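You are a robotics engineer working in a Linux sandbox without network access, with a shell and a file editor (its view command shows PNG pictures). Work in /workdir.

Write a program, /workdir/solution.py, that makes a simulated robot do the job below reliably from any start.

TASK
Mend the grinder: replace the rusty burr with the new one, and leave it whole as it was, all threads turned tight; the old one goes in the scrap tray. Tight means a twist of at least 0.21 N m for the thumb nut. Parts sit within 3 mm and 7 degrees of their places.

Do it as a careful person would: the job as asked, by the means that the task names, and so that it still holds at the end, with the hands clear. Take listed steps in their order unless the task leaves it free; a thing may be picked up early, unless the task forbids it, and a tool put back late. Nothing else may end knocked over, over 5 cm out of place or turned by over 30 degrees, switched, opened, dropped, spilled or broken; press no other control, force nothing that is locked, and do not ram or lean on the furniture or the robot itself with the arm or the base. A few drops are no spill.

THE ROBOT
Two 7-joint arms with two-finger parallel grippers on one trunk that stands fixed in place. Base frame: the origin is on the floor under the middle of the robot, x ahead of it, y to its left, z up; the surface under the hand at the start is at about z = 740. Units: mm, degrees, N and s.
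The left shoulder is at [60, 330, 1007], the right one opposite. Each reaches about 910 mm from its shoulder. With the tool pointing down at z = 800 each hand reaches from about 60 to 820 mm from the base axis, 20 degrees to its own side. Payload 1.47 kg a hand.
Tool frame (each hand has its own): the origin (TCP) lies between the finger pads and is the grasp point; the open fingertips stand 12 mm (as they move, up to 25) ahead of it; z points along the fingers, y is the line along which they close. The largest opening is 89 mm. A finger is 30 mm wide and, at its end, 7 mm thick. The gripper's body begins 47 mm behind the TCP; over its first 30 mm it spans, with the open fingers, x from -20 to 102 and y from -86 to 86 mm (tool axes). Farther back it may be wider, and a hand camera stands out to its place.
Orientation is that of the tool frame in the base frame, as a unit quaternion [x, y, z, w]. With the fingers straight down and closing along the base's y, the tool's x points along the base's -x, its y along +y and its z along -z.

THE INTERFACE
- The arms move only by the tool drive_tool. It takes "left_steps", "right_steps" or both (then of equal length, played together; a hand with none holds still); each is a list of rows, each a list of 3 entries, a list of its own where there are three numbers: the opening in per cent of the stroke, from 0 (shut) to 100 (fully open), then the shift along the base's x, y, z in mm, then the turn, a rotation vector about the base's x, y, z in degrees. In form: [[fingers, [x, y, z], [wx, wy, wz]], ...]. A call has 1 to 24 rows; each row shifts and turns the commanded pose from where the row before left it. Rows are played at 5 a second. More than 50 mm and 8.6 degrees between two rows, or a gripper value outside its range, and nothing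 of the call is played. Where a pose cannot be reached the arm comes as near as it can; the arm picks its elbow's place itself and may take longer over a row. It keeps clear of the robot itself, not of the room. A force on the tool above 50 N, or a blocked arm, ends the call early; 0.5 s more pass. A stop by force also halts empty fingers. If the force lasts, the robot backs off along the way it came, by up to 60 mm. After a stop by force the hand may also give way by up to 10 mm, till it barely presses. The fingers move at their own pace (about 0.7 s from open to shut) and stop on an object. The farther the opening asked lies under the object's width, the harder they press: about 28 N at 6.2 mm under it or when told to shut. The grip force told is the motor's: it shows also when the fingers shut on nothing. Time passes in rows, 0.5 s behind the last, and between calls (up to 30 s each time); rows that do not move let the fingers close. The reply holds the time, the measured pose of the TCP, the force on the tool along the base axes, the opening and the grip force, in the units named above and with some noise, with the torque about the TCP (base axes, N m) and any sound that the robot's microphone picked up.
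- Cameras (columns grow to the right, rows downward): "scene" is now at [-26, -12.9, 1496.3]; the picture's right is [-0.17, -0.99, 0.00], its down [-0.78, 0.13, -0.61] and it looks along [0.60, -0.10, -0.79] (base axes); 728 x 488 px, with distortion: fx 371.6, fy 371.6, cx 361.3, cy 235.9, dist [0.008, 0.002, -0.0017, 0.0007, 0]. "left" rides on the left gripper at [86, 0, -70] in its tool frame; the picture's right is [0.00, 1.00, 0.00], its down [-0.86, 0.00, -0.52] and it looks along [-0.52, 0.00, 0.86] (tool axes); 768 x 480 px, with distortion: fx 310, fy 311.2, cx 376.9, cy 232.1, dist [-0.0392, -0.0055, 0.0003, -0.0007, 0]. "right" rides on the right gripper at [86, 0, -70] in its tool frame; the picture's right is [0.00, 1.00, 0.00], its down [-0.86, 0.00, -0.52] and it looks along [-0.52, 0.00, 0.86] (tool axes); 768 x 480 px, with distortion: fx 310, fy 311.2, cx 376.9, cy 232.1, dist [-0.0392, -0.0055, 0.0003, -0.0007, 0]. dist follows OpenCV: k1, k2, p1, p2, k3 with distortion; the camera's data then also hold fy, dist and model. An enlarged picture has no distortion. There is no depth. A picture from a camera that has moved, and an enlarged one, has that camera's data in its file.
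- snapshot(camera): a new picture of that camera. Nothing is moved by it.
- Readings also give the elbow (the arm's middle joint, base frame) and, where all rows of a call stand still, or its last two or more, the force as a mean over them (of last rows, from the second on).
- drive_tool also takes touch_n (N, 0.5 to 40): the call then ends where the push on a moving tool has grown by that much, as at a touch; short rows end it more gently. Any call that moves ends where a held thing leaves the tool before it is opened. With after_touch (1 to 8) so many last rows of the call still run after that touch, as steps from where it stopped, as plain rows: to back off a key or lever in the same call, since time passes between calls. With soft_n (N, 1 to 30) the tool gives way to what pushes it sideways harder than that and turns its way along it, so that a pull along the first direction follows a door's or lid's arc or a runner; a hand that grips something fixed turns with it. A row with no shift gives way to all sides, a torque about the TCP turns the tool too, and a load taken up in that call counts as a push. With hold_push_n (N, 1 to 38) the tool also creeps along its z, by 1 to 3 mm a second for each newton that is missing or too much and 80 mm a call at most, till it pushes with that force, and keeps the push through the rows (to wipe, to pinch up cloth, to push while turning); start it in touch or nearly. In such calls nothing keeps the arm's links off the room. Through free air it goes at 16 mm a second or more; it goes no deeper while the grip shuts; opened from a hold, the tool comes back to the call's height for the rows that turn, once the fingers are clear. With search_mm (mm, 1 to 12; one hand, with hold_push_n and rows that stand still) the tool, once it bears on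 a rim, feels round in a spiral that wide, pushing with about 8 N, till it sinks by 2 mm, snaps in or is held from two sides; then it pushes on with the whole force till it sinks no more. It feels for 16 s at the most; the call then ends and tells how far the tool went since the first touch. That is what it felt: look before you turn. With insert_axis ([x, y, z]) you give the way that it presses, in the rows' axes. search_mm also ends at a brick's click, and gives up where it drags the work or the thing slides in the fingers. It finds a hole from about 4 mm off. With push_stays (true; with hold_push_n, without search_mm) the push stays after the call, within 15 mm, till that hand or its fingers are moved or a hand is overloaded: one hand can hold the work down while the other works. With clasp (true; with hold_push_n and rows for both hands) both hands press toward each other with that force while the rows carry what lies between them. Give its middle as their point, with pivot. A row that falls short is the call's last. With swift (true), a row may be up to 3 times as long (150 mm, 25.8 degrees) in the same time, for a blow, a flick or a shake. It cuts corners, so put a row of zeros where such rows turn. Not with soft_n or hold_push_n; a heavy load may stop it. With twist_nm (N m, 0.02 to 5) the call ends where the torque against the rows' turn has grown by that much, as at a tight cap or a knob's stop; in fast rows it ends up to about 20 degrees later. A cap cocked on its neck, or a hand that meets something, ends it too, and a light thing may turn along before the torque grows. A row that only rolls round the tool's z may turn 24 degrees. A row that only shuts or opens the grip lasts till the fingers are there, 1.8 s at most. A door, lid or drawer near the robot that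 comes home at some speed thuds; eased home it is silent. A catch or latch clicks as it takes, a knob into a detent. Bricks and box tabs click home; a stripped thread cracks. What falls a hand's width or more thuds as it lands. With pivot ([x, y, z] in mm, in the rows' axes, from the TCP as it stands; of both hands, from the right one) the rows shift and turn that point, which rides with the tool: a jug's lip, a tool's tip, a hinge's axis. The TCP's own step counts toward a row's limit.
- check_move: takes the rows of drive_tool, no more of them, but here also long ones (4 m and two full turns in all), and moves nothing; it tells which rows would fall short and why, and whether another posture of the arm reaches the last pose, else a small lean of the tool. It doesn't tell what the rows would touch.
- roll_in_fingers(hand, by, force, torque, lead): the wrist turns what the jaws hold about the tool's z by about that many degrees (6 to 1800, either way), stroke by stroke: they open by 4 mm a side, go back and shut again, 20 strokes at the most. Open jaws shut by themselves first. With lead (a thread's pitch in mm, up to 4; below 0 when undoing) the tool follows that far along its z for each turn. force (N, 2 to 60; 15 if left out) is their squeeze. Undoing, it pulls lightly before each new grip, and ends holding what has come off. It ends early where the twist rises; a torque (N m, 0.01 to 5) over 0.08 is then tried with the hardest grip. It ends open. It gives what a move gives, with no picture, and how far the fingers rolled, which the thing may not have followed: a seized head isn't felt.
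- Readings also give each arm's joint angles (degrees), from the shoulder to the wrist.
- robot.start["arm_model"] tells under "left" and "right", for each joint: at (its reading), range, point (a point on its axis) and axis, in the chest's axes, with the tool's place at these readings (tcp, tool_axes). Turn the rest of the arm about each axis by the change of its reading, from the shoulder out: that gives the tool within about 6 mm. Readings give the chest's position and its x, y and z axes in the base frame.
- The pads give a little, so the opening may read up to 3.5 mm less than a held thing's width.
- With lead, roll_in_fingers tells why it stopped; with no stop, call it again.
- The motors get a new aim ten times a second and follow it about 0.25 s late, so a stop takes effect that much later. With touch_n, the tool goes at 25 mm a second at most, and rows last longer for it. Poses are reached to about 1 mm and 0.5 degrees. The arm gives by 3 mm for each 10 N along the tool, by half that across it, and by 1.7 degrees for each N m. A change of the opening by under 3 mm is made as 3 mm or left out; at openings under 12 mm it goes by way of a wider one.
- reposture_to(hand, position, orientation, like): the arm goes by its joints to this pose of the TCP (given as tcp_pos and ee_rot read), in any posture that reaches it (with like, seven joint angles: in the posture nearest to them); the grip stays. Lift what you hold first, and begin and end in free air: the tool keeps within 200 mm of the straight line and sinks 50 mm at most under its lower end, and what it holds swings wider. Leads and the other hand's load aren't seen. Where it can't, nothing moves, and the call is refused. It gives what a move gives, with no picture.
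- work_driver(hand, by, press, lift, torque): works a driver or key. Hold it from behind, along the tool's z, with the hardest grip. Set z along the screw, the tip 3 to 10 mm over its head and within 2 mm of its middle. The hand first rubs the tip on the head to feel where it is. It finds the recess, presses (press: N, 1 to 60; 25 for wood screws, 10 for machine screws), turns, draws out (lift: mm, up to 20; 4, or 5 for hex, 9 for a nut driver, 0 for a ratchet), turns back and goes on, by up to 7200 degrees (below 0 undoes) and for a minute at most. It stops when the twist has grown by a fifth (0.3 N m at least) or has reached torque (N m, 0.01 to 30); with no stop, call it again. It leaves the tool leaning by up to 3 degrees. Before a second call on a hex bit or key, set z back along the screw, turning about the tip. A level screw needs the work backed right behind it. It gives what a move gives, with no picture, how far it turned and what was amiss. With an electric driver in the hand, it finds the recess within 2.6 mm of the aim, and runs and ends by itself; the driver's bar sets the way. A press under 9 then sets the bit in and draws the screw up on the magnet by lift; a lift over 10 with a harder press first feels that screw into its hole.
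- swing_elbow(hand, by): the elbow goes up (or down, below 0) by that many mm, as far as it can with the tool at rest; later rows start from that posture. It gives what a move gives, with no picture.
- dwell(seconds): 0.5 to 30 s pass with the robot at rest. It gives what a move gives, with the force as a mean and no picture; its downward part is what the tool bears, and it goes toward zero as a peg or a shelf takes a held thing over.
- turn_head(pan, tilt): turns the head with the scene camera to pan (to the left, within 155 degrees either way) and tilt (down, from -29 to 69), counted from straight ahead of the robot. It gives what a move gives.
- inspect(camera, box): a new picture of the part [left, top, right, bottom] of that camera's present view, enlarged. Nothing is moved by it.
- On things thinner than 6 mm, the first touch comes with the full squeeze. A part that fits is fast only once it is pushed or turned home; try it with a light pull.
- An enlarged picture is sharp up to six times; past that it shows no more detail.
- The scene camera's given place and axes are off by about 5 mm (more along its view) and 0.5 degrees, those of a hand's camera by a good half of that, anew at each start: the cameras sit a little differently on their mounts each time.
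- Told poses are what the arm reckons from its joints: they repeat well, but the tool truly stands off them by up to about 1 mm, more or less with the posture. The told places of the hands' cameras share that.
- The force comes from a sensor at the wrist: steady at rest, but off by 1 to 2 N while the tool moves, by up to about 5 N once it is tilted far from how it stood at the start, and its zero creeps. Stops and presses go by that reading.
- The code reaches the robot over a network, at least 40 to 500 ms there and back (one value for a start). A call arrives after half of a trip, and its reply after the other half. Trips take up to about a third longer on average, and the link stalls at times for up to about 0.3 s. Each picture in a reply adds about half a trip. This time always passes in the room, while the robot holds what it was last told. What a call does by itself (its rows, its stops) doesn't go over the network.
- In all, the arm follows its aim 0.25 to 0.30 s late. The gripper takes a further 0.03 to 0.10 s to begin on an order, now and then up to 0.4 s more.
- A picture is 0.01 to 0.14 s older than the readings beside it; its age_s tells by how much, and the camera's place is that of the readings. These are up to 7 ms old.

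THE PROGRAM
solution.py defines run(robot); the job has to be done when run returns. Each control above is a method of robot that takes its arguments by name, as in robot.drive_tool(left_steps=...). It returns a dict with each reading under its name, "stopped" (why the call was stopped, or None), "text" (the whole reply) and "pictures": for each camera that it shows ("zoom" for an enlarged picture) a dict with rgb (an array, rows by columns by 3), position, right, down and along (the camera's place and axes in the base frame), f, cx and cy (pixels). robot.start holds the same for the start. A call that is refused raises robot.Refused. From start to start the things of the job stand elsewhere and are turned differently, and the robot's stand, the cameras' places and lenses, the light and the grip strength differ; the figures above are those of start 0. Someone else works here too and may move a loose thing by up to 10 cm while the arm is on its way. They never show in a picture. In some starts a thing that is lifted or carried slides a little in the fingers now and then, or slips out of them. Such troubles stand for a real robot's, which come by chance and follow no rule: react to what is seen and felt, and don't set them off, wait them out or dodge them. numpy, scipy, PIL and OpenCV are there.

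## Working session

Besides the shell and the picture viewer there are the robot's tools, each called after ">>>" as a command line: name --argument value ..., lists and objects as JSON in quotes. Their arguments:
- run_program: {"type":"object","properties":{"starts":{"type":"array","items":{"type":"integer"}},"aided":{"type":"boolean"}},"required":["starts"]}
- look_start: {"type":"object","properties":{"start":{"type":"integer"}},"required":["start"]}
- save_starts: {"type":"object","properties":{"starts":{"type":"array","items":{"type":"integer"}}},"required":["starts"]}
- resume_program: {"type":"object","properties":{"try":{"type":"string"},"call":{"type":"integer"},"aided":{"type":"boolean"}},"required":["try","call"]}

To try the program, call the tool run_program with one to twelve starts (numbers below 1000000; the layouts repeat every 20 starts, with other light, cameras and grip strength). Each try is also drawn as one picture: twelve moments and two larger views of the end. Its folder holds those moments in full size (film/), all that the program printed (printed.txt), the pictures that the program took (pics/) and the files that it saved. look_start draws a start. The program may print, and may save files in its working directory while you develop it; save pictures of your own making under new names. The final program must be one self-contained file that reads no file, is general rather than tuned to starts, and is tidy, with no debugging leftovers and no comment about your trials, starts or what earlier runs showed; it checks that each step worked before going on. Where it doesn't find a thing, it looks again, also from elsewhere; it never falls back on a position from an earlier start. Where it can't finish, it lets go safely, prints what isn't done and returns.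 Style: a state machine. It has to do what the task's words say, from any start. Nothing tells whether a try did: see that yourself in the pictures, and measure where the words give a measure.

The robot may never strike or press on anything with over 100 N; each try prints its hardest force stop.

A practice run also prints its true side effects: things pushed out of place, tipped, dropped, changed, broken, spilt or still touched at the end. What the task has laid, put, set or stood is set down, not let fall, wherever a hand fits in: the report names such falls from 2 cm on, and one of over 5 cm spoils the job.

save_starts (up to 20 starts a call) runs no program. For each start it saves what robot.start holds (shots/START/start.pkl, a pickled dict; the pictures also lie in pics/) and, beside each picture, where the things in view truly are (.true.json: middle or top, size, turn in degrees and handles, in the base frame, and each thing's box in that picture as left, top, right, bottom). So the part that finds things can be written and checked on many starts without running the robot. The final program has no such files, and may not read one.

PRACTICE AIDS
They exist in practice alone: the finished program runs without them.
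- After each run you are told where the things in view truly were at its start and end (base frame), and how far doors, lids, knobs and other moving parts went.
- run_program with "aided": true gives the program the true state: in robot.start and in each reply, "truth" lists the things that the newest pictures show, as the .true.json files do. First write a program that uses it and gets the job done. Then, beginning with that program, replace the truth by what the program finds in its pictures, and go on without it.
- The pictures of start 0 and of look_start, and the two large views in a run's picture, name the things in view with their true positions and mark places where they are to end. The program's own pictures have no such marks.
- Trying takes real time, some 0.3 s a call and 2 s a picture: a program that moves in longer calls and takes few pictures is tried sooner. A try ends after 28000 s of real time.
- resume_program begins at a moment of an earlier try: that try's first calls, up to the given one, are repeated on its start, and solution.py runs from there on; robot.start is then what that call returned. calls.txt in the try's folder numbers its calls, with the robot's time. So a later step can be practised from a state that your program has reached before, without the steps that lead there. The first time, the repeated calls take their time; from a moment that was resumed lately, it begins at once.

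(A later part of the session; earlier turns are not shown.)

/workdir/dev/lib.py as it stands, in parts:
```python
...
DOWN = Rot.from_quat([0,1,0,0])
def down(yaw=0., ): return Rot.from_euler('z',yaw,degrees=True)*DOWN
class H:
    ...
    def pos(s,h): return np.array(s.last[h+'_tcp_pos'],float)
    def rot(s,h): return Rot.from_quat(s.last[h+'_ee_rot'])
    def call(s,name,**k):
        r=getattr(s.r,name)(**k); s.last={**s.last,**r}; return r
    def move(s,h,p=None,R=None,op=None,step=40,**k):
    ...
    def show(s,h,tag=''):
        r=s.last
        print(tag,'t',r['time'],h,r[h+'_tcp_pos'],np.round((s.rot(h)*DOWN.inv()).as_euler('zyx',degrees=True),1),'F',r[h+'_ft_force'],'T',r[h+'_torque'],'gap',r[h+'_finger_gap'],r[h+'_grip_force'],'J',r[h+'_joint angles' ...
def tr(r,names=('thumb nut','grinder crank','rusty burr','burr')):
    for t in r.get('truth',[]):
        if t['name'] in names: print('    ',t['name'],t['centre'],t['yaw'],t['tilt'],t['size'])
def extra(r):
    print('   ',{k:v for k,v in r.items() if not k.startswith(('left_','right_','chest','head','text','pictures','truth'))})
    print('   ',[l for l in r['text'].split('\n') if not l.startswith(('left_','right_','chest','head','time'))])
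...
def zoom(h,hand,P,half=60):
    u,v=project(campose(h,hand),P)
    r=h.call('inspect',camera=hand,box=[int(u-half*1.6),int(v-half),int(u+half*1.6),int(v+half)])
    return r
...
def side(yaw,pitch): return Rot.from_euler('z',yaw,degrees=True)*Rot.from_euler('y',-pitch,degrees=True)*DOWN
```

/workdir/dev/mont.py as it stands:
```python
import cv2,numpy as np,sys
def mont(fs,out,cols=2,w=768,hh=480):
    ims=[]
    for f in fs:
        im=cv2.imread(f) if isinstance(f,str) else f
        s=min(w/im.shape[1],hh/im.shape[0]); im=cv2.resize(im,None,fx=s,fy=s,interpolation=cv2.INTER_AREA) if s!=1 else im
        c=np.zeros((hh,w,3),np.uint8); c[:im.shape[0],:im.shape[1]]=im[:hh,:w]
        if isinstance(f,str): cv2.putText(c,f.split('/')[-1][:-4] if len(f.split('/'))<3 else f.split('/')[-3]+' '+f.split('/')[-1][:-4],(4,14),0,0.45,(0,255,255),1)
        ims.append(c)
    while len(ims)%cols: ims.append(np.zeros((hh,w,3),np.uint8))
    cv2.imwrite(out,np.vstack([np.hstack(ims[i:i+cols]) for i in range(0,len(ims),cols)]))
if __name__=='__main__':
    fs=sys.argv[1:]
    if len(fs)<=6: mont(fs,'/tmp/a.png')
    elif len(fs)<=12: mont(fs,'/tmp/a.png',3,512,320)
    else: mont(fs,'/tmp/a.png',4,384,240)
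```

View /tmp/a.png

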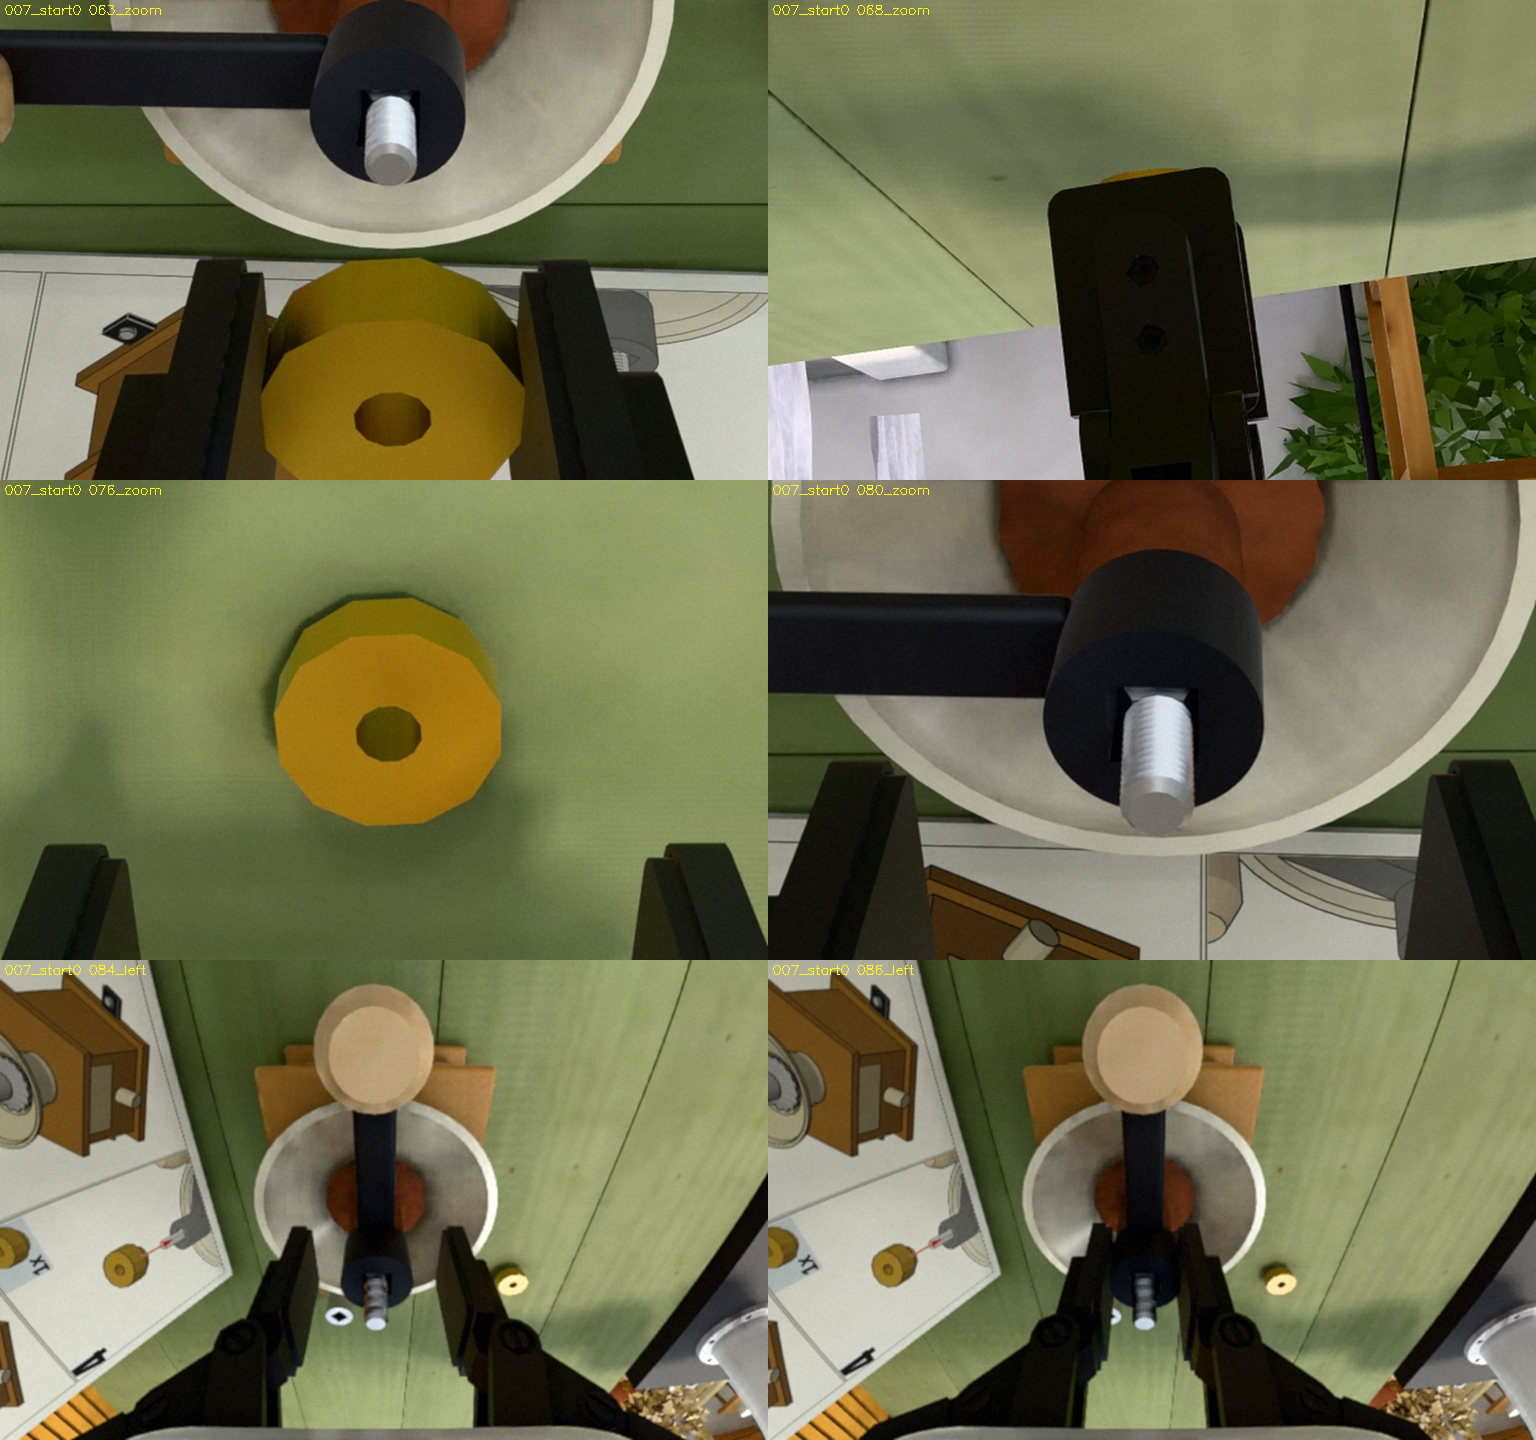

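```bash
cd /workdir; cat dev/lib.py > solution.py; cat >> solution.py <<'EOF'
def run(robot):
    h=H(robot); h.open['left']=0
    for i in range(3): h.call('dwell',seconds=10); tr(h.call('snapshot',camera='left'),['grinder crank'])
    h.move('left',[430,300,980])
    h.move('left',[430,300,790])
    h.move('left',[430,300,755],step=2,touch_n=2); h.show('left')
    tr(h.call('snapshot',camera='left'),['grinder crank'])
    h.move('left',op=55); h.move('left')
    h.move('left',[430,280,840]); tr(zoom(h,'left',[430,262,750],110),['grinder crank'])
    h.move('left',[400,262,830],side(0,50)); tr(zoom(h,'left',[430,262,750],110),['grinder crank'])
    h.move('left',[400,262,1000],DOWN)
    h.move('left',[350,400,1100],DOWN)
    h.move('right',[570,40,1000],DOWN,op=55)
    h.move('right',[570,40,945]); zoom(h,'right',[570,40,885])
    h.move('right',[570,40,880],step=10); h.call('snapshot',camera='right')
    h.move('right',op=0); h.show('right')
    for i in range(5):
        h.move('right',h.pos('right')+[0,0,20],step=5); h.show('right')
    h.move('right',h.pos('right')+[0,0,10],step=5);
    tr(h.call('snapshot',camera='right'),['rusty burr'])
    h.move('right',[465,-223,990])
    h.move('right',[465,-223,820])
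    h.move('right',[465,-223,790],step=2,touch_n=2); h.show('right')
    h.move('right',op=55); h.move('right')
    h.move('right',[465,-223,870]); tr(zoom(h,'right',[465,-223,770],110),['rusty burr'])
    h.move('right',[465,-223,1000])
    h.move('right',[570,40,1000])
    h.move('right',[570,40,945]); zoom(h,'right',[570,40,875],70)
    h.move('right',[520,40,945]);
    h.move('right',[540,40,900],side(0,30)); zoom(h,'right',[570,40,885],80);zoom(h,'right',[570,40,895],40)
    h.move('right',[540,40,1000],DOWN)
    h.move('right',[400,-300,1000],DOWN)
EOF
```

```text
(no output)
```

>>> resume_program --try "007_start0" --call 77 --aided true

```text
start 0: the program ran to its end; ended at 500 s after 48 calls; force stops 0; side effects: none; picture: runs/008_start0/film.png
truly, at the start (base frame, mm): burr middle [603.0, 192.0, 768.0], turned -52.0 degrees; grinder crank middle [570.0, 2.0, 897.0], turned -90.0 degrees; thumb nut middle [570.0, 40.0, 903.0], turned -90.0 degrees; rusty burr middle [570.0, 40.0, 848.0], turned -90.0 degrees; scrap top [465.0, -223.0, 744.0], turned -60.0 degrees; scrap tray middle [465.0, -223.0, 751.0], turned -60.0 degrees
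truly, at the end (base frame, mm): burr middle [603.0, 192.0, 768.0], turned -52.0 degrees; grinder crank middle [430.0, 264.0, 761.0], turned -90.0 degrees; thumb nut middle [430.0, 199.0, 747.0], turned 137.0 degrees; rusty burr middle [466.0, -223.0, 772.0], turned -94.0 degrees; scrap top [465.0, -223.0, 744.0], turned -60.0 degrees; scrap tray middle [465.0, -223.0, 751.0], turned -60.0 degrees
nder crank [570.0, 2.0, 965.0] -90.0 3 [101.0, 26.0, 42.0]
     grinder crank [570.0, 2.0, 965.0] -90.0 3 [101.0, 26.0, 42.0]
     grinder crank [570.0, 2.0, 965.0] -90.0 3 [101.0, 26.0, 42.0]
STOP stopped in row 12 (left hand): the force on the tool changed by as much as was asked; the commanded pose now lies on the row's line, as far along as the tool got
 t 442.1 left [430.1, 300.8, 771.0] [90.   0.2  0.2] F [-0.3, -0.8, -1.3] T [0.17, -0.06, 0.0] gap 26.0 27.9 J [96.3, -75.8, -91.1, 142.1, -82.0, 78.4, -32.6] stop stopped in row 12 (left hand): the force on the tool changed by as much as was asked; the commanded pose now lies on the row's line, as far along as the tool got
     grinder crank [430.0, 263.0, 764.0] -90.0 2 [101.0, 26.0, 42.0]
     grinder crank [430.0, 264.0, 761.0] -90.0 0 [101.0, 26.0, 42.0]
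     grinder crank [430.0, 264.0, 761.0] -90.0 0 [101.0, 26.0, 42.0]
 t 464.3 right [569.2, 39.9, 879.0] [ 0.   0.  -0.1] F [0.1, -0.2, -0.4] T [0.07, -0.02, 0.0] gap 23.9 28.4 J [37.0, 35.8, -1.4, 81.5, 0.7, 62.7, -144.4] stop None
 t 466.0 right [569.4, 39.9, 898.6] [ 0.   0.  -0.2] F [0.0, 0.3, -2.8] T [0.11, 0.02, 0.01] gap 23.9 28.4 J [36.8, 34.8, -1.1, 79.9, 0.6, 65.5, -144.4] stop None
 t 467.6 right [569.5, 39.8, 919.2] [ 0.   0.  -0.1] F [0.0, -0.6, -2.4] T [0.1, 0.0, -0.01] gap 23.9 28.0 J [38.2, 33.9, -3.0, 77.9, 1.7, 68.3, -145.0] stop None
 t 469.3 right [569.3, 39.6, 938.7] [ 0.   0.  -0.1] F [-0.3, -0.6, -2.8] T [0.08, -0.03, 0.0] gap 23.9 27.8 J [38.0, 33.2, -2.8, 75.7, 1.5, 71.1, -144.8] stop None
 t 470.9 right [569.1, 39.9, 958.7] [ 0.   0.  -0.1] F [-0.2, -0.4, -2.8] T [0.07, -0.04, 0.0] gap 23.9 28.0 J [37.8, 32.9, -2.5, 73.0, 1.3, 74.2, -144.7] stop None
 t 472.6 right [569.3, 40.0, 978.4] [ 0.   0.  -0.1] F [-0.1, -0.6, -2.6] T [0.09, -0.02, 0.0] gap 23.9 27.9 J [37.6, 32.8, -2.3, 69.9, 1.2, 77.4, -144.6] stop None
     rusty burr [570.0, 40.0, 956.0] -94.0 0 [51.0, 51.0, 56.0]
STOP stopped in row 10 (right hand): the force on the tool changed by as much as was asked; the commanded pose now lies on the row's line, as far along as the tool got
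 t 481.6 right [465.3, -222.4, 804.9] [ 0.   0.  -0.1] F [-0.1, -0.7, -2.4] T [0.1, -0.01, 0.0] gap 23.9 27.9 J [23.8, 6.9, -8.8, 139.0, 1.7, 34.3, -166.3] stop stopped in row 10 (right hand): the force on the tool changed by as much as was asked; the commanded pose now lies on the row's line, as far along as the tool got
     rusty burr [466.0, -223.0, 772.0] -94.0 0 [51.0, 51.0, 56.0]
```

```bash
cd /workdir; ls runs/008_start0/pics/*.png; python3 dev/mont.py $(ls runs/008_start0/pics/*zoom.png | tail -7 | sed -n '1,3p;5,7p')
```

```text
runs/008_start0/pics/098_left.png
runs/008_start0/pics/101_left.png
runs/008_start0/pics/103_left.png
runs/008_start0/pics/106_left.png
runs/008_start0/pics/110_left.png
runs/008_start0/pics/114_zoom.png
runs/008_start0/pics/116_zoom.png
runs/008_start0/pics/122_zoom.png
runs/008_start0/pics/124_right.png
runs/008_start0/pics/132_right.png
runs/008_start0/pics/140_zoom.png
runs/008_start0/pics/144_zoom.png
runs/008_start0/pics/147_zoom.png
runs/008_start0/pics/148_zoom.png
```

View /tmp/a.png

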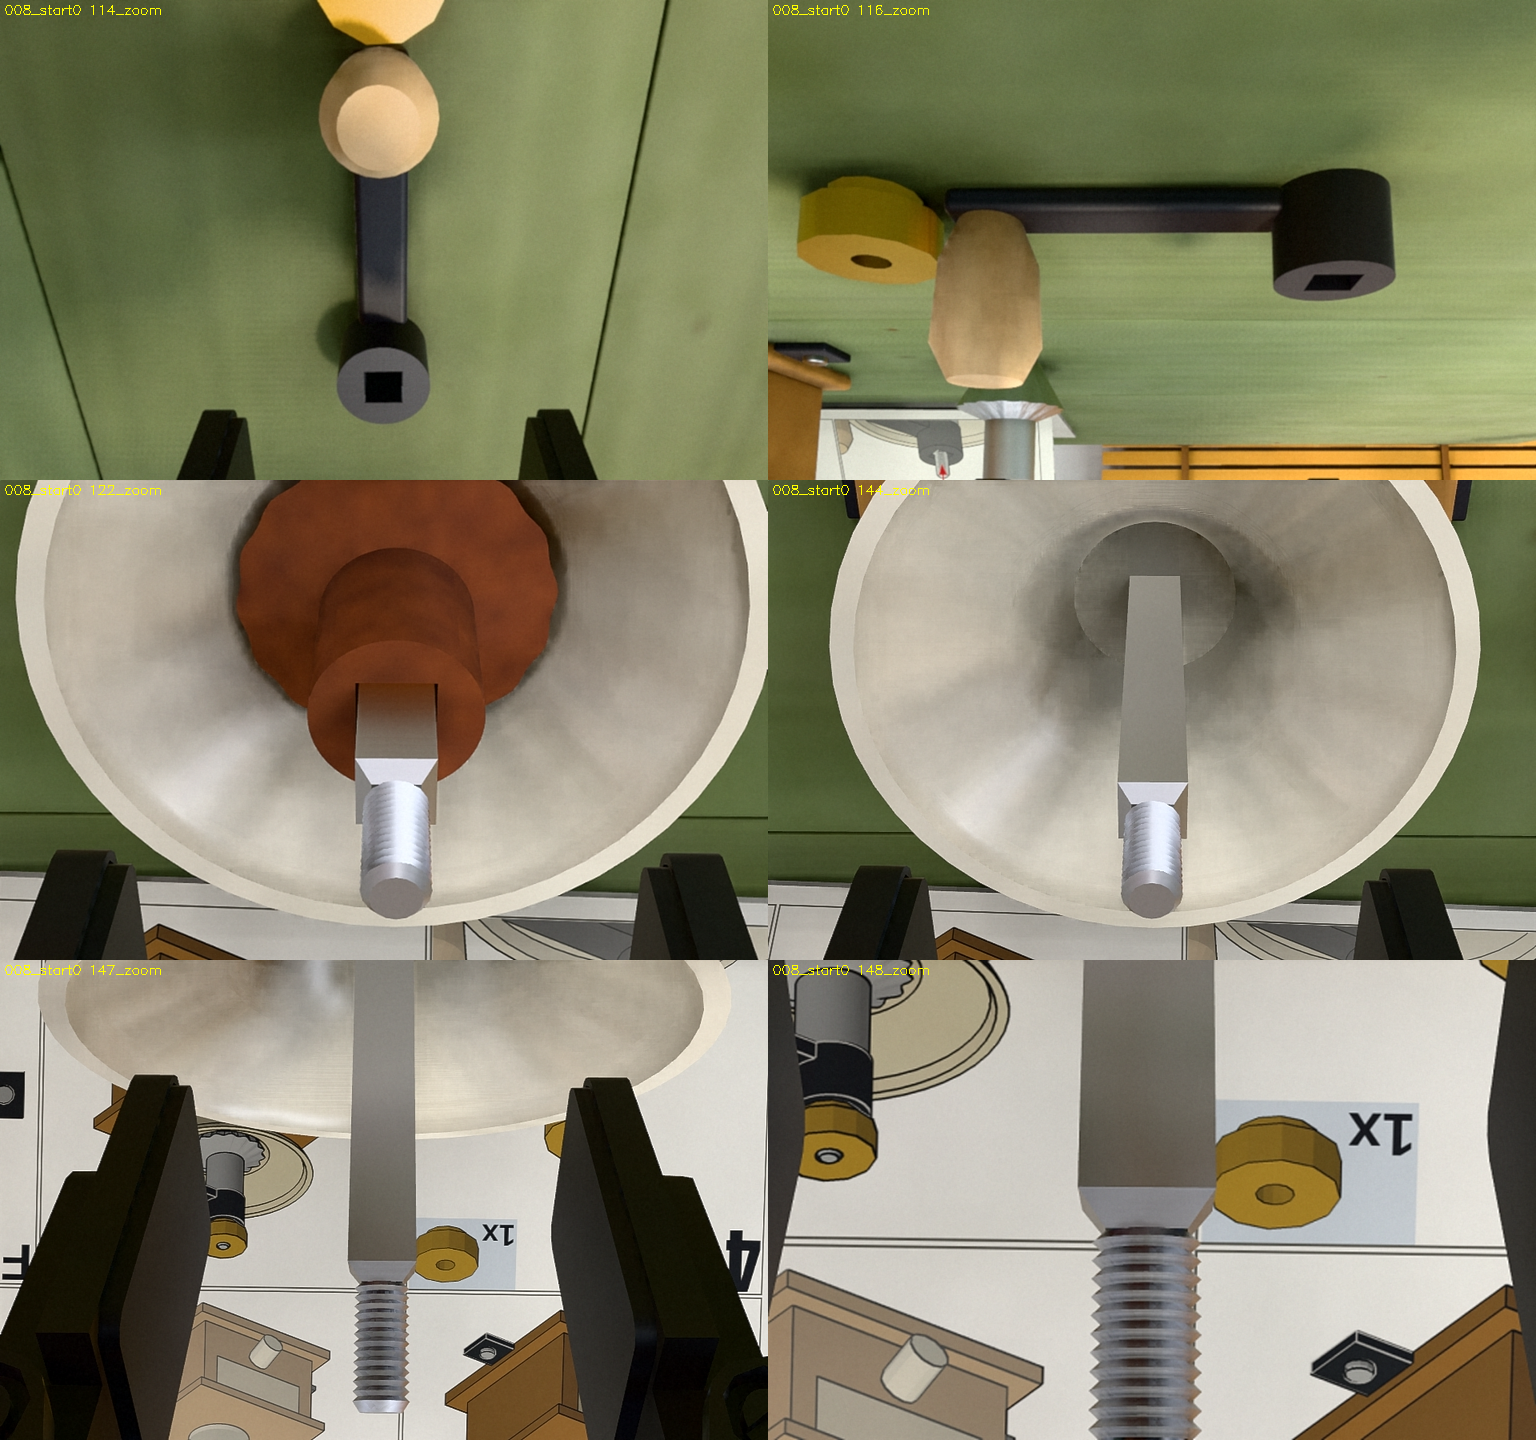

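```bash
cd /workdir; cat >> dev/lib.py <<'EOF'
def fine(h,hand,p,R,n=4,verbose=False):
    h.move(hand,p,R)
    for i in range(n):
        e=np.array(p)-h.pos(hand); a=(R*h.rot(hand).inv()).as_rotvec(degrees=True)
        if verbose: print('   err',e.round(2),a.round(2))
        if np.abs(e).max()<0.25 and np.abs(a).max()<0.2: break
        h.move(hand,p,R)
def rows(h,hand,n,d=(0,0,0),w=(0,0,0),op=None,**k):
    if op is not None: h.open[hand]=op
    return h.call('drive_tool',**{hand+'_steps':[[h.open[hand],list(map(float,d)),list(map(float,w))]]*n},**k)
EOF
cat dev/lib.py > solution.py; cat >> solution.py <<'EOF'
def run(robot):
    h=H(robot); L='left'
    h.move(L,[603,192,1000],down(38),op=55)
    fine(h,L,[603,192,850],down(38),verbose=True)
    zoom(h,L,[603,192,785],60)
    fine(h,L,[603,192,803],down(38),verbose=True)
    h.move(L,op=0); h.show(L)
    tr(zoom(h,L,[603,192,785],110),['burr'])
    h.move(L,[603,192,1000],down(38))
    h.move(L,[570,40,1000],down(0))
    fine(h,L,[570,40,980],down(0),verbose=True)
    tr(h.call('snapshot',camera=L),['burr'])
    for i in range(11):
        r=rows(h,L,5,(0,0,-2),touch_n=6); h.show(L)
        if r['stopped']: break
    tr(h.call('snapshot',camera=L),['burr'])
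    h.move(L,op=55); h.move(L,[570,40,1000]); 
    h.move(L,[430,302,1000],down(90))
    fine(h,L,[430,302,830],down(90),verbose=True)
    fine(h,L,[430,302,769],down(90),verbose=True)
    h.move(L,op=0); h.show(L)
    tr(h.call('snapshot',camera=L),['grinder crank'])
    h.move(L,[430,302,970]);h.move(L,[570,40,970])
    fine(h,L,[570,40,946],down(90),verbose=True)
    tr(h.call('snapshot',camera=L),['grinder crank'])
    for i in range(6):
        r=rows(h,L,5,(0,0,-2),touch_n=6); h.show(L)
        if r['stopped']: break
    tr(h.call('snapshot',camera=L),['grinder crank'])
    h.move(L,op=55); h.move(L,[570,40,1000]); 
    h.move(L,[430,199,1000],down(137+120))
    h.show(L)
    fine(h,L,[430,199,830],down(137+120),verbose=True)
    fine(h,L,[430,199,769],down(137+120),verbose=True)
    h.move(L,op=0); h.show(L)
    tr(h.call('snapshot',camera=L),['thumb nut'])
    h.move(L,[430,199,970]);h.move(L,[570,40,970])
    fine(h,L,[570,40,945],down(137+120),verbose=True)
    tr(h.call('snapshot',camera=L),['thumb nut'])
    r=rows(h,L,24,(0,0,-1),touch_n=4); h.show(L)
    tr(h.call('snapshot',camera=L),['thumb nut'])
EOF
```

```text
(no output)
```

>>> resume_program --try "008_start0" --call 125 --aided true

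```text
start 0: the program ran to its end; ended at 608 s after 77 calls; force stops 0; side effects: am nut is still touched; picture: runs/009_start0/film.png
truly, at the start (base frame, mm): burr middle [603.0, 192.0, 768.0], turned -52.0 degrees; grinder crank middle [570.0, 2.0, 897.0], turned -90.0 degrees; thumb nut middle [570.0, 40.0, 903.0], turned -90.0 degrees; rusty burr middle [570.0, 40.0, 848.0], turned -90.0 degrees; scrap top [465.0, -223.0, 744.0], turned -60.0 degrees; scrap tray middle [465.0, -223.0, 751.0], turned -60.0 degrees
truly, at the end (base frame, mm): burr middle [570.0, 40.0, 848.0], turned -90.0 degrees; grinder crank middle [570.0, 2.0, 896.0], turned -90.0 degrees; thumb nut middle [570.0, 40.0, 911.0], turned 138.0 degrees; rusty burr middle [466.0, -223.0, 772.0], turned -90.0 degrees; scrap top [465.0, -223.0, 744.0], turned -60.0 degrees; leaflet middle [808.0, -21.0, 873.0], turned -92.0 degrees; scrap tray middle [465.0, -223.0, 751.0], turned -60.0 degrees
.24 -0.49]
   err [0.  0.2 0.2] [-0.   -0.16 -0.  ]
     grinder crank [570.0, 2.0, 937.0] -89.0 0 [101.0, 26.0, 42.0]
 t 568.0 left [570.3, 39.9, 935.8] [90.   0.2 -0. ] F [-0.9, -0.2, -1.5] T [0.09, -0.14, 0.0] gap 26.0 28.2 J [165.3, -38.6, -119.6, 88.4, -34.4, 73.6, -39.6] stop None
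 t 569.9 left [570.1, 40.2, 926.1] [90.   0.2  0.1] F [-0.6, -0.4, -1.9] T [0.11, -0.09, 0.0] gap 26.0 27.5 J [165.2, -39.2, -119.8, 89.4, -35.0, 72.4, -39.2] stop None
 t 571.7 left [570.4, 40.2, 916.6] [90.   0.2  0.2] F [-0.3, 1.4, -1.0] T [0.2, -0.08, -0.01] gap 26.0 27.8 J [165.3, -39.9, -120.2, 90.0, -35.8, 71.5, -38.8] stop None
 t 573.6 left [570.4, 40.2, 907.1] [90.   0.1  0.1] F [1.4, 2.0, -0.6] T [0.17, -0.1, -0.02] gap 26.0 27.8 J [165.1, -40.4, -120.4, 91.1, -36.5, 70.1, -38.3] stop None
 t 575.1 left [570.3, 40.3, 905.8] [89.8  0.2  0. ] F [-0.5, 1.2, -0.6] T [0.11, -0.11, -0.01] gap 26.0 28.0 J [165.0, -40.7, -120.3, 91.1, -36.7, 70.1, -38.3] stop stopped in row 3 (left hand): the force on the tool changed by as much as was asked; the commanded pose now lies on the row's line, as far along as the tool got
     grinder crank [571.0, 2.0, 897.0] -89.0 0 [101.0, 26.0, 42.0]
 t 583.4 left [431.0, 197.5, 1000.2] [-103.1   -0.4   -0.3] F [-0.6, -0.5, -0.2] T [0.07, -0.1, 0.0] gap 48.8 0.1 J [140.1, 27.2, -129.2, 127.0, 22.1, 71.9, 77.4] stop None
   err [ 0.2 -0.6 -0.2] [-0.18 -0.14 -0.34]
   err [-0.4  0.6  0. ] [-0.25 -0.05  0.24]
   err [ 0.5 -0.3 -0.1] [ 0.32 -0.04  0.32]
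   err [-0.7 -0.3  0.1] [-0.25 -0.05 -0.25]
   err [-0.4  0.2  0.1] [-0.25 -0.05 -0.34]
   err [ 0.6 -0.2  0.1] [-0.25 -0.05  0.24]
   err [-0.2 -0.3  0.1] [ 0.38  0.45 -0.34]
   err [-0.2 -0.2  0.1] [ 0.32 -0.04  0.24]
 t 597.0 left [429.6, 198.4, 769.7] [-103.1   -0.     0.2] F [-0.3, -0.6, -0.2] T [0.11, -0.08, 0.0] gap 29.9 28.1 J [138.7, -17.2, -122.3, 143.7, -30.0, 30.4, 118.7] stop None
     thumb nut [429.0, 199.0, 748.0] 138.0 1 [30.0, 30.0, 15.0]
   err [0.8 0.3 0. ] [-0.25 -0.05  0.07]
   err [-0.2  0.2  0.1] [ 0.14 -0.18 -0.09]
     thumb nut [570.0, 41.0, 923.0] 138.0 1 [30.0, 30.0, 15.0]
 t 607.8 left [570.2, 38.5, 932.7] [-1.03e+02 -1.00e-01 -3.00e-01] F [0.6, -3.4, -1.3] T [-0.04, -0.21, 0.0] gap 29.9 27.8 J [71.9, 36.4, -56.4, 89.3, 31.7, 71.3, 87.4] stop stopped in row 14 (left hand): the force on the tool changed by as much as was asked; the commanded pose now lies on the row's line, as far along as the tool got
     thumb nut [570.0, 40.0, 911.0] 138.0 0 [30.0, 30.0, 15.0]
```

```bash
cd /workdir; cut -c1-190 runs/009_start0/printed.txt
```

```text
   err [0.6 0.3 0.5] [-0.15  0.07 -0.07]
   err [-0.1  0.1  0.4] [-0.04  0.11 -0.07]
   err [ 0.1  0.1 -0.7] [ 0.29 -0.5  -0.03]
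   err [-0.2 -0.1  0.2] [-0.04  0.11 -0.07]
   err [ 0.5 -0.4 -0.1] [-0.04  0.11 -0.07]
   err [-0.6 -0.2 -0.1] [-0.04  0.11  0.44]
   err [ 0.4  0.5 -0.1] [-0.04  0.11 -0.07]
   err [-0.5 -0.2  0.1] [-0.04  0.11 -0.07]
 t 516.4 left [602.5, 192.2, 803.0] [38.1  0.5  0.2] F [-0.5, -0.9, -0.1] T [0.09, -0.11, 0.0] gap 23.9 27.9 J [142.4, -53.1, -114.8, 101.9, -54.2, 63.5, -94.8] stop None
     burr [603.0, 193.0, 768.0] -52.0 0 [51.0, 51.0, 56.0]
   err [ 0.9 -0.1 -0.5] [0.11 0.   0.34]
   err [-0.4  0.2  0.5] [ 0.   -0.11 -0.11]
   err [0.8 0.  0.2] [ 0.    0.   -0.11]
   err [-0.3  0.1 -0.3] [ 0.   -0.11 -0.11]
     burr [571.0, 40.0, 943.0] -86.0 0 [51.0, 51.0, 56.0]
 t 528.3 left [570.5, 40.8, 969.9] [-0.5  0.1  0. ] F [-0.3, -0.7, -2.9] T [0.1, -0.05, 0.0] gap 23.9 28.4 J [159.6, -48.7, -102.1, 83.4, -47.4, 85.5, -123.8] stop None
 t 530.1 left [570.5, 40.1, 960.1] [-0.5  0.1  0. ] F [-0.4, -0.7, -2.4] T [0.1, -0.05, 0.0] gap 23.9 27.6 J [159.4, -49.3, -102.5, 84.5, -48.0, 84.3, -123.4] stop None
 t 531.9 left [570.2, 40.2, 950.1] [-0.5  0.3  0. ] F [-3.3, -0.8, -2.3] T [0.09, 0.0, -0.01] gap 23.9 28.1 J [159.3, -49.9, -102.8, 85.4, -48.4, 83.5, -123.1] stop None
 t 533.8 left [569.5, 40.0, 941.2] [-0.5  0.1  0. ] F [-1.6, -0.9, -1.2] T [0.07, 0.01, -0.02] gap 23.9 28.2 J [158.8, -50.3, -103.0, 86.8, -49.2, 82.1, -122.6] stop None
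 t 535.6 left [569.3, 40.0, 936.2] [-0.5  0.  -0. ] F [-0.6, -1.5, -3.4] T [0.05, -0.12, -0.03] gap 23.9 27.5 J [158.6, -50.6, -103.2, 87.4, -49.6, 81.5, -122.3] stop stopped in row 5 (left 
     burr [570.0, 40.0, 899.0] -86.0 1 [51.0, 51.0, 56.0]
   err [-0.6  0.1 -0.4] [ 0.08 -0.24 -0.16]
   err [-0.9 -0.2  0.3] [ 0.24 -0.08 -0.16]
   err [0.7 0.8 0.2] [-0.32  0.    0.4 ]
   err [ 0.1 -0.6  0.2] [ 0.24 -0.08 -0.08]
   err [-0.3  0.4 -0.3] [ 0.24 -0.24 -0.08]
   err [ 0.5 -0.5  0.2] [-0.24  0.41  0.16]
   err [-0.4  0.  -0.1] [ 0.    0.32 -0.  ]
   err [-0.3  0.3 -0.2] [ 0.41 -0.24 -0.  ]
 t 555.7 left [430.0, 301.7, 769.2] [90.   0.2  0.1] F [-1.5, -0.5, -0.3] T [0.1, -0.16, -0.01] gap 26.0 27.7 J [102.7, -31.1, -103.6, 145.5, -52.4, 39.5, -47.9] stop None
     grinder crank [430.0, 263.0, 761.0] -89.0 0 [101.0, 26.0, 42.0]
   err [1.  0.2 0.7] [-0.32 -0.16  0.08]
   err [-0.1 -0.2 -0.3] [0.32 0.32 0.16]
   err [ 0.   0.2 -0.1] [ 0.08 -0.24 -0.49]
   err [0.  0.2 0.2] [-0.   -0.16 -0.  ]
     grinder crank [570.0, 2.0, 937.0] -89.0 0 [101.0, 26.0, 42.0]
 t 568.0 left [570.3, 39.9, 935.8] [90.   0.2 -0. ] F [-0.9, -0.2, -1.5] T [0.09, -0.14, 0.0] gap 26.0 28.2 J [165.3, -38.6, -119.6, 88.4, -34.4, 73.6, -39.6] stop None
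 t 569.9 left [570.1, 40.2, 926.1] [90.   0.2  0.1] F [-0.6, -0.4, -1.9] T [0.11, -0.09, 0.0] gap 26.0 27.5 J [165.2, -39.2, -119.8, 89.4, -35.0, 72.4, -39.2] stop None
 t 571.7 left [570.4, 40.2, 916.6] [90.   0.2  0.2] F [-0.3, 1.4, -1.0] T [0.2, -0.08, -0.01] gap 26.0 27.8 J [165.3, -39.9, -120.2, 90.0, -35.8, 71.5, -38.8] stop None
 t 573.6 left [570.4, 40.2, 907.1] [90.   0.1  0.1] F [1.4, 2.0, -0.6] T [0.17, -0.1, -0.02] gap 26.0 27.8 J [165.1, -40.4, -120.4, 91.1, -36.5, 70.1, -38.3] stop None
 t 575.1 left [570.3, 40.3, 905.8] [89.8  0.2  0. ] F [-0.5, 1.2, -0.6] T [0.11, -0.11, -0.01] gap 26.0 28.0 J [165.0, -40.7, -120.3, 91.1, -36.7, 70.1, -38.3] stop stopped in row 3 (left ha
     grinder crank [571.0, 2.0, 897.0] -89.0 0 [101.0, 26.0, 42.0]
 t 583.4 left [431.0, 197.5, 1000.2] [-103.1   -0.4   -0.3] F [-0.6, -0.5, -0.2] T [0.07, -0.1, 0.0] gap 48.8 0.1 J [140.1, 27.2, -129.2, 127.0, 22.1, 71.9, 77.4] stop None
   err [ 0.2 -0.6 -0.2] [-0.18 -0.14 -0.34]
   err [-0.4  0.6  0. ] [-0.25 -0.05  0.24]
   err [ 0.5 -0.3 -0.1] [ 0.32 -0.04  0.32]
   err [-0.7 -0.3  0.1] [-0.25 -0.05 -0.25]
   err [-0.4  0.2  0.1] [-0.25 -0.05 -0.34]
   err [ 0.6 -0.2  0.1] [-0.25 -0.05  0.24]
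   err [-0.2 -0.3  0.1] [ 0.38  0.45 -0.34]
   err [-0.2 -0.2  0.1] [ 0.32 -0.04  0.24]
 t 597.0 left [429.6, 198.4, 769.7] [-103.1   -0.     0.2] F [-0.3, -0.6, -0.2] T [0.11, -0.08, 0.0] gap 29.9 28.1 J [138.7, -17.2, -122.3, 143.7, -30.0, 30.4, 118.7] stop None
     thumb nut [429.0, 199.0, 748.0] 138.0 1 [30.0, 30.0, 15.0]
   err [0.8 0.3 0. ] [-0.25 -0.05  0.07]
   err [-0.2  0.2  0.1] [ 0.14 -0.18 -0.09]
     thumb nut [570.0, 41.0, 923.0] 138.0 1 [30.0, 30.0, 15.0]
 t 607.8 left [570.2, 38.5, 932.7] [-1.03e+02 -1.00e-01 -3.00e-01] F [0.6, -3.4, -1.3] T [-0.04, -0.21, 0.0] gap 29.9 27.8 J [71.9, 36.4, -56.4, 89.3, 31.7, 71.3, 87.4] stop stopped in row 1
     thumb nut [570.0, 40.0, 911.0] 138.0 0 [30.0, 30.0, 15.0]
```

```bash
cd /workdir; cat dev/lib.py > solution.py; cat >> solution.py <<'EOF'
def run(robot):
    h=H(robot); L='left'; h.open[L]=0
    rows(h,L,2,(0,0.6,-0.3)); h.show(L)
    for s in range(10):
        r=rows(h,L,12,(0,0,-1.25*22.5/360),(0,0,-22.5),twist_nm=0.1); h.show(L,'turn')
        tr(h.call('snapshot',camera=L),['thumb nut'])
        if r['stopped']: break
        rows(h,L,1,op=48); rows(h,L,12,(0,0,0),(0,0,22.5)); rows(h,L,1,op=0); h.show(L,'shut')
    for i in range(14):
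        r=rows(h,L,2,(0,0,0),(0,0,-1.5),twist_nm=0.3); h.show(L,'slow'); extra(r) if r['stopped'] else 0
        if abs(r['left_torque'][2])>0.45: break
    tr(h.call('snapshot',camera=L),['thumb nut'])
    rows(h,L,1,op=55); h.move(L,h.pos(L)+[0,0,80])
EOF
```

```text
(no output)
```

>>> resume_program --try "009_start0" --call 202 --aided true

```text
start 0: the program ran to its end; ended at 709 s after 52 calls; force stops 1, the hardest at 50 N; side effects: none; picture: runs/010_start0/film.png
truly, at the start (base frame, mm): burr middle [603.0, 192.0, 768.0], turned -52.0 degrees; grinder crank middle [570.0, 2.0, 897.0], turned -90.0 degrees; thumb nut middle [570.0, 40.0, 903.0], turned -90.0 degrees; rusty burr middle [570.0, 40.0, 848.0], turned -90.0 degrees; scrap top [465.0, -223.0, 744.0], turned -60.0 degrees; scrap tray middle [465.0, -223.0, 751.0], turned -60.0 degrees
truly, at the end (base frame, mm): burr middle [553.0, 233.0, 762.0], turned 176.0 degrees; grinder crank middle [570.0, 2.0, 886.0], turned -90.0 degrees; thumb nut middle [570.0, 40.0, 903.0], turned -128.0 degrees; rusty burr middle [466.0, -223.0, 772.0], turned -90.0 degrees; scrap top [465.0, -223.0, 744.0], turned -60.0 degrees; scrap tray middle [465.0, -223.0, 751.0], turned -60.0 degrees; leaflet middle [808.0, -21.0, 873.0], turned -92.0 degrees
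0 [30.0, 30.0, 15.0]
shut t 673.1 left [571.3, 42.6, 927.8] [-102.6    0.4   -0.6] F [4.2, -2.8, -1.0] T [0.09, -0.21, 0.0] gap 28.8 27.7 J [166.2, -37.0, -122.9, 89.9, -31.6, 70.8, 125.9] stop None
turn t 677.1 left [567.9, 41.0, 926.6] [-12.9  -0.5  -0.9] F [-2.7, -1.8, -0.5] T [0.06, -0.03, 0.02] gap 28.8 27.5 J [155.6, -65.2, -89.0, 88.5, -65.3, 90.5, -128.2] stop None
     thumb nut [570.0, 40.0, 905.0] 62.0 0 [30.0, 30.0, 15.0]
shut t 683.5 left [571.4, 42.8, 926.3] [-102.3    0.6   -0.5] F [3.2, -2.2, -1.0] T [0.05, -0.15, 0.01] gap 28.8 27.9 J [165.6, -38.0, -121.8, 89.6, -32.6, 71.4, 126.8] stop None
turn t 687.0 left [567.8, 41.0, 925.0] [-12.6  -0.4  -1. ] F [-1.7, -3.5, -0.3] T [0.16, 0.02, 0.03] gap 28.8 27.7 J [155.5, -65.4, -89.0, 88.7, -65.4, 90.4, -127.9] stop None
     thumb nut [570.0, 40.0, 904.0] 152.0 0 [30.0, 30.0, 15.0]
shut t 693.3 left [571.4, 42.8, 926.0] [-102.5    0.5   -0.7] F [2.9, -2.0, -0.8] T [0.04, -0.13, 0.01] gap 28.8 28.1 J [165.2, -38.1, -121.3, 89.9, -32.9, 71.1, 126.8] stop None
turn t 697.2 left [568.0, 40.7, 924.9] [-9.4 -0.3 -0.8] F [-0.5, -0.9, -0.3] T [0.07, -0.1, -0.2] gap 28.8 27.6 J [155.7, -65.4, -89.1, 88.4, -65.4, 90.6, -124.8] stop stopped in row 12 (left hand): the torque grew by the amount asked; the commanded pose is now the measured one
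     thumb nut [570.0, 40.0, 903.0] -115.0 0 [30.0, 30.0, 15.0]
slow t 699.1 left [568.0, 40.8, 924.9] [-11.8  -0.4  -0.8] F [-0.9, -0.6, -0.6] T [0.04, -0.06, 0.24] gap 28.8 27.7 J [155.7, -65.6, -89.0, 88.5, -65.5, 90.7, -127.1] stop None
slow t 700.3 left [568.1, 41.0, 924.9] [-14.5  -0.2  -1. ] F [-0.5, -0.6, -1.0] T [0.08, -0.04, 0.25] gap 28.8 27.8 J [155.7, -65.9, -88.8, 88.3, -65.6, 90.9, -129.8] stop None
slow t 701.5 left [568.2, 41.1, 924.9] [-17.7   0.   -0.9] F [-0.5, -0.7, -1.3] T [0.16, -0.03, 0.3] gap 28.8 27.5 J [155.8, -66.1, -88.6, 88.2, -65.7, 91.2, -133.1] stop None
slow t 702.8 left [568.2, 41.4, 924.9] [-20.6   0.1  -0.9] F [-1.1, -0.4, -1.0] T [0.12, -0.11, 0.29] gap 28.8 27.6 J [155.8, -66.3, -88.4, 88.0, -65.9, 91.4, -136.0] stop None
slow t 704.1 left [568.2, 41.4, 924.9] [-23.5   0.2  -0.8] F [-1.4, 2.4, 0.1] T [0.14, -0.09, 0.36] gap 28.8 28.4 J [156.0, -66.5, -88.3, 87.8, -66.1, 91.8, -138.8] stop None
slow t 705.4 left [568.5, 41.4, 924.9] [-26.1  -0.3  -0.9] F [-0.9, 2.5, -0.2] T [0.19, -0.07, 0.47] gap 29.2 27.8 J [155.7, -66.6, -88.1, 88.2, -66.5, 91.6, -141.3] stop None
     thumb nut [570.0, 40.0, 903.0] -128.0 0 [30.0, 30.0, 15.0]
```

```bash
cd /workdir; cut -c1-220 runs/010_start0/printed.txt
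```

```text
 t 609.9 left [570.5, 40.6, 935.6] [-102.6    0.6   -0.7] F [2.7, -5.2, -2.0] T [-0.01, -0.16, 0.01] gap 29.7 28.6 J [165.8, -37.5, -121.5, 88.7, -32.0, 72.4, 126.3] stop None
turn t 613.2 left [570.6, 41.6, 936.5] [-12.6  -0.8  -1.1] F [2.1, -3.9, 2.5] T [-0.02, -0.2, 0.02] gap 29.7 27.8 J [155.7, -65.1, -88.0, 87.5, -65.4, 91.6, -128.3] stop None
     thumb nut [570.0, 41.0, 918.0] -125.0 1 [30.0, 30.0, 15.0]
shut t 620.9 left [571.3, 42.8, 933.9] [-102.3    0.6   -0.8] F [4.5, -3.0, -0.7] T [0.09, -0.15, 0.01] gap 29.7 28.0 J [166.2, -36.8, -122.7, 89.1, -31.1, 71.7, 125.8] stop None
turn t 624.5 left [569.9, 40.4, 932.8] [-12.8  -0.8  -0.9] F [3.1, -5.8, -0.6] T [-0.08, -0.18, 0.04] gap 29.2 27.7 J [155.8, -64.9, -88.6, 87.9, -65.3, 90.9, -128.3] stop None
     thumb nut [570.0, 40.0, 910.0] -29.0 0 [30.0, 30.0, 15.0]
shut t 631.7 left [571.2, 42.2, 932.8] [-102.5    0.6   -0.8] F [3.3, -2.5, -0.6] T [0.07, -0.19, 0.02] gap 29.2 27.5 J [166.1, -37.0, -122.6, 89.2, -31.3, 71.6, 125.8] stop None
turn t 635.4 left [568.5, 40.8, 931.5] [-12.7  -0.5  -1. ] F [-1.8, -3.8, -0.4] T [0.03, -0.03, 0.01] gap 28.8 27.7 J [155.8, -64.8, -88.9, 87.9, -64.9, 90.8, -128.4] stop None
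     thumb nut [570.0, 40.0, 909.0] 62.0 0 [30.0, 30.0, 15.0]
shut t 641.8 left [571.5, 42.6, 931.9] [-102.5    0.5   -0.7] F [4.0, -2.2, -0.5] T [-0.02, -0.19, 0.02] gap 28.8 28.1 J [165.6, -37.4, -121.8, 89.4, -32.0, 71.6, 126.3] stop None
turn t 645.8 left [568.2, 40.9, 930.6] [-12.9  -0.5  -1. ] F [-2.3, -3.3, 1.4] T [0.14, 0.05, 0.03] gap 28.8 27.7 J [155.7, -64.8, -88.9, 88.1, -64.9, 90.7, -128.4] stop None
     thumb nut [570.0, 40.0, 908.0] 152.0 0 [30.0, 30.0, 15.0]
shut t 652.3 left [571.3, 42.9, 930.2] [-102.3    0.6   -0.8] F [4.9, -3.2, -1.0] T [0.07, -0.04, 0.0] gap 28.8 27.6 J [165.5, -37.6, -121.7, 89.4, -32.3, 71.6, 126.6] stop None
turn t 656.3 left [568.0, 41.1, 929.0] [-12.7  -0.4  -1. ] F [-1.7, -4.0, -0.9] T [0.05, 0.06, 0.02] gap 28.8 27.7 J [155.6, -65.2, -88.7, 88.3, -65.2, 90.8, -128.1] stop None
     thumb nut [570.0, 40.0, 907.0] -118.0 0 [30.0, 30.0, 15.0]
shut t 662.8 left [571.5, 43.1, 929.6] [-102.3    0.6   -0.5] F [2.6, -1.9, -0.6] T [0.06, -0.16, 0.03] gap 28.8 28.0 J [165.4, -38.0, -121.2, 89.3, -32.7, 71.9, 126.8] stop None
turn t 666.2 left [567.8, 41.0, 928.6] [-12.9  -0.4  -0.8] F [-4.8, -2.0, 0.9] T [-0.03, 0.01, 0.01] gap 28.8 28.0 J [155.8, -65.4, -88.7, 88.1, -65.4, 91.0, -128.3] stop None
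     thumb nut [570.0, 40.0, 906.0] -28.0 0 [30.0, 30.0, 15.0]
shut t 673.1 left [571.3, 42.6, 927.8] [-102.6    0.4   -0.6] F [4.2, -2.8, -1.0] T [0.09, -0.21, 0.0] gap 28.8 27.7 J [166.2, -37.0, -122.9, 89.9, -31.6, 70.8, 125.9] stop None
turn t 677.1 left [567.9, 41.0, 926.6] [-12.9  -0.5  -0.9] F [-2.7, -1.8, -0.5] T [0.06, -0.03, 0.02] gap 28.8 27.5 J [155.6, -65.2, -89.0, 88.5, -65.3, 90.5, -128.2] stop None
     thumb nut [570.0, 40.0, 905.0] 62.0 0 [30.0, 30.0, 15.0]
shut t 683.5 left [571.4, 42.8, 926.3] [-102.3    0.6   -0.5] F [3.2, -2.2, -1.0] T [0.05, -0.15, 0.01] gap 28.8 27.9 J [165.6, -38.0, -121.8, 89.6, -32.6, 71.4, 126.8] stop None
turn t 687.0 left [567.8, 41.0, 925.0] [-12.6  -0.4  -1. ] F [-1.7, -3.5, -0.3] T [0.16, 0.02, 0.03] gap 28.8 27.7 J [155.5, -65.4, -89.0, 88.7, -65.4, 90.4, -127.9] stop None
     thumb nut [570.0, 40.0, 904.0] 152.0 0 [30.0, 30.0, 15.0]
shut t 693.3 left [571.4, 42.8, 926.0] [-102.5    0.5   -0.7] F [2.9, -2.0, -0.8] T [0.04, -0.13, 0.01] gap 28.8 28.1 J [165.2, -38.1, -121.3, 89.9, -32.9, 71.1, 126.8] stop None
turn t 697.2 left [568.0, 40.7, 924.9] [-9.4 -0.3 -0.8] F [-0.5, -0.9, -0.3] T [0.07, -0.1, -0.2] gap 28.8 27.6 J [155.7, -65.4, -89.1, 88.4, -65.4, 90.6, -124.8] stop stopped in row 12 (left hand): the torque grew by th
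     thumb nut [570.0, 40.0, 903.0] -115.0 0 [30.0, 30.0, 15.0]
slow t 699.1 left [568.0, 40.8, 924.9] [-11.8  -0.4  -0.8] F [-0.9, -0.6, -0.6] T [0.04, -0.06, 0.24] gap 28.8 27.7 J [155.7, -65.6, -89.0, 88.5, -65.5, 90.7, -127.1] stop None
slow t 700.3 left [568.1, 41.0, 924.9] [-14.5  -0.2  -1. ] F [-0.5, -0.6, -1.0] T [0.08, -0.04, 0.25] gap 28.8 27.8 J [155.7, -65.9, -88.8, 88.3, -65.6, 90.9, -129.8] stop None
slow t 701.5 left [568.2, 41.1, 924.9] [-17.7   0.   -0.9] F [-0.5, -0.7, -1.3] T [0.16, -0.03, 0.3] gap 28.8 27.5 J [155.8, -66.1, -88.6, 88.2, -65.7, 91.2, -133.1] stop None
slow t 702.8 left [568.2, 41.4, 924.9] [-20.6   0.1  -0.9] F [-1.1, -0.4, -1.0] T [0.12, -0.11, 0.29] gap 28.8 27.6 J [155.8, -66.3, -88.4, 88.0, -65.9, 91.4, -136.0] stop None
slow t 704.1 left [568.2, 41.4, 924.9] [-23.5   0.2  -0.8] F [-1.4, 2.4, 0.1] T [0.14, -0.09, 0.36] gap 28.8 28.4 J [156.0, -66.5, -88.3, 87.8, -66.1, 91.8, -138.8] stop None
slow t 705.4 left [568.5, 41.4, 924.9] [-26.1  -0.3  -0.9] F [-0.9, 2.5, -0.2] T [0.19, -0.07, 0.47] gap 29.2 27.8 J [155.7, -66.6, -88.1, 88.2, -66.5, 91.6, -141.3] stop None
     thumb nut [570.0, 40.0, 903.0] -128.0 0 [30.0, 30.0, 15.0]
```

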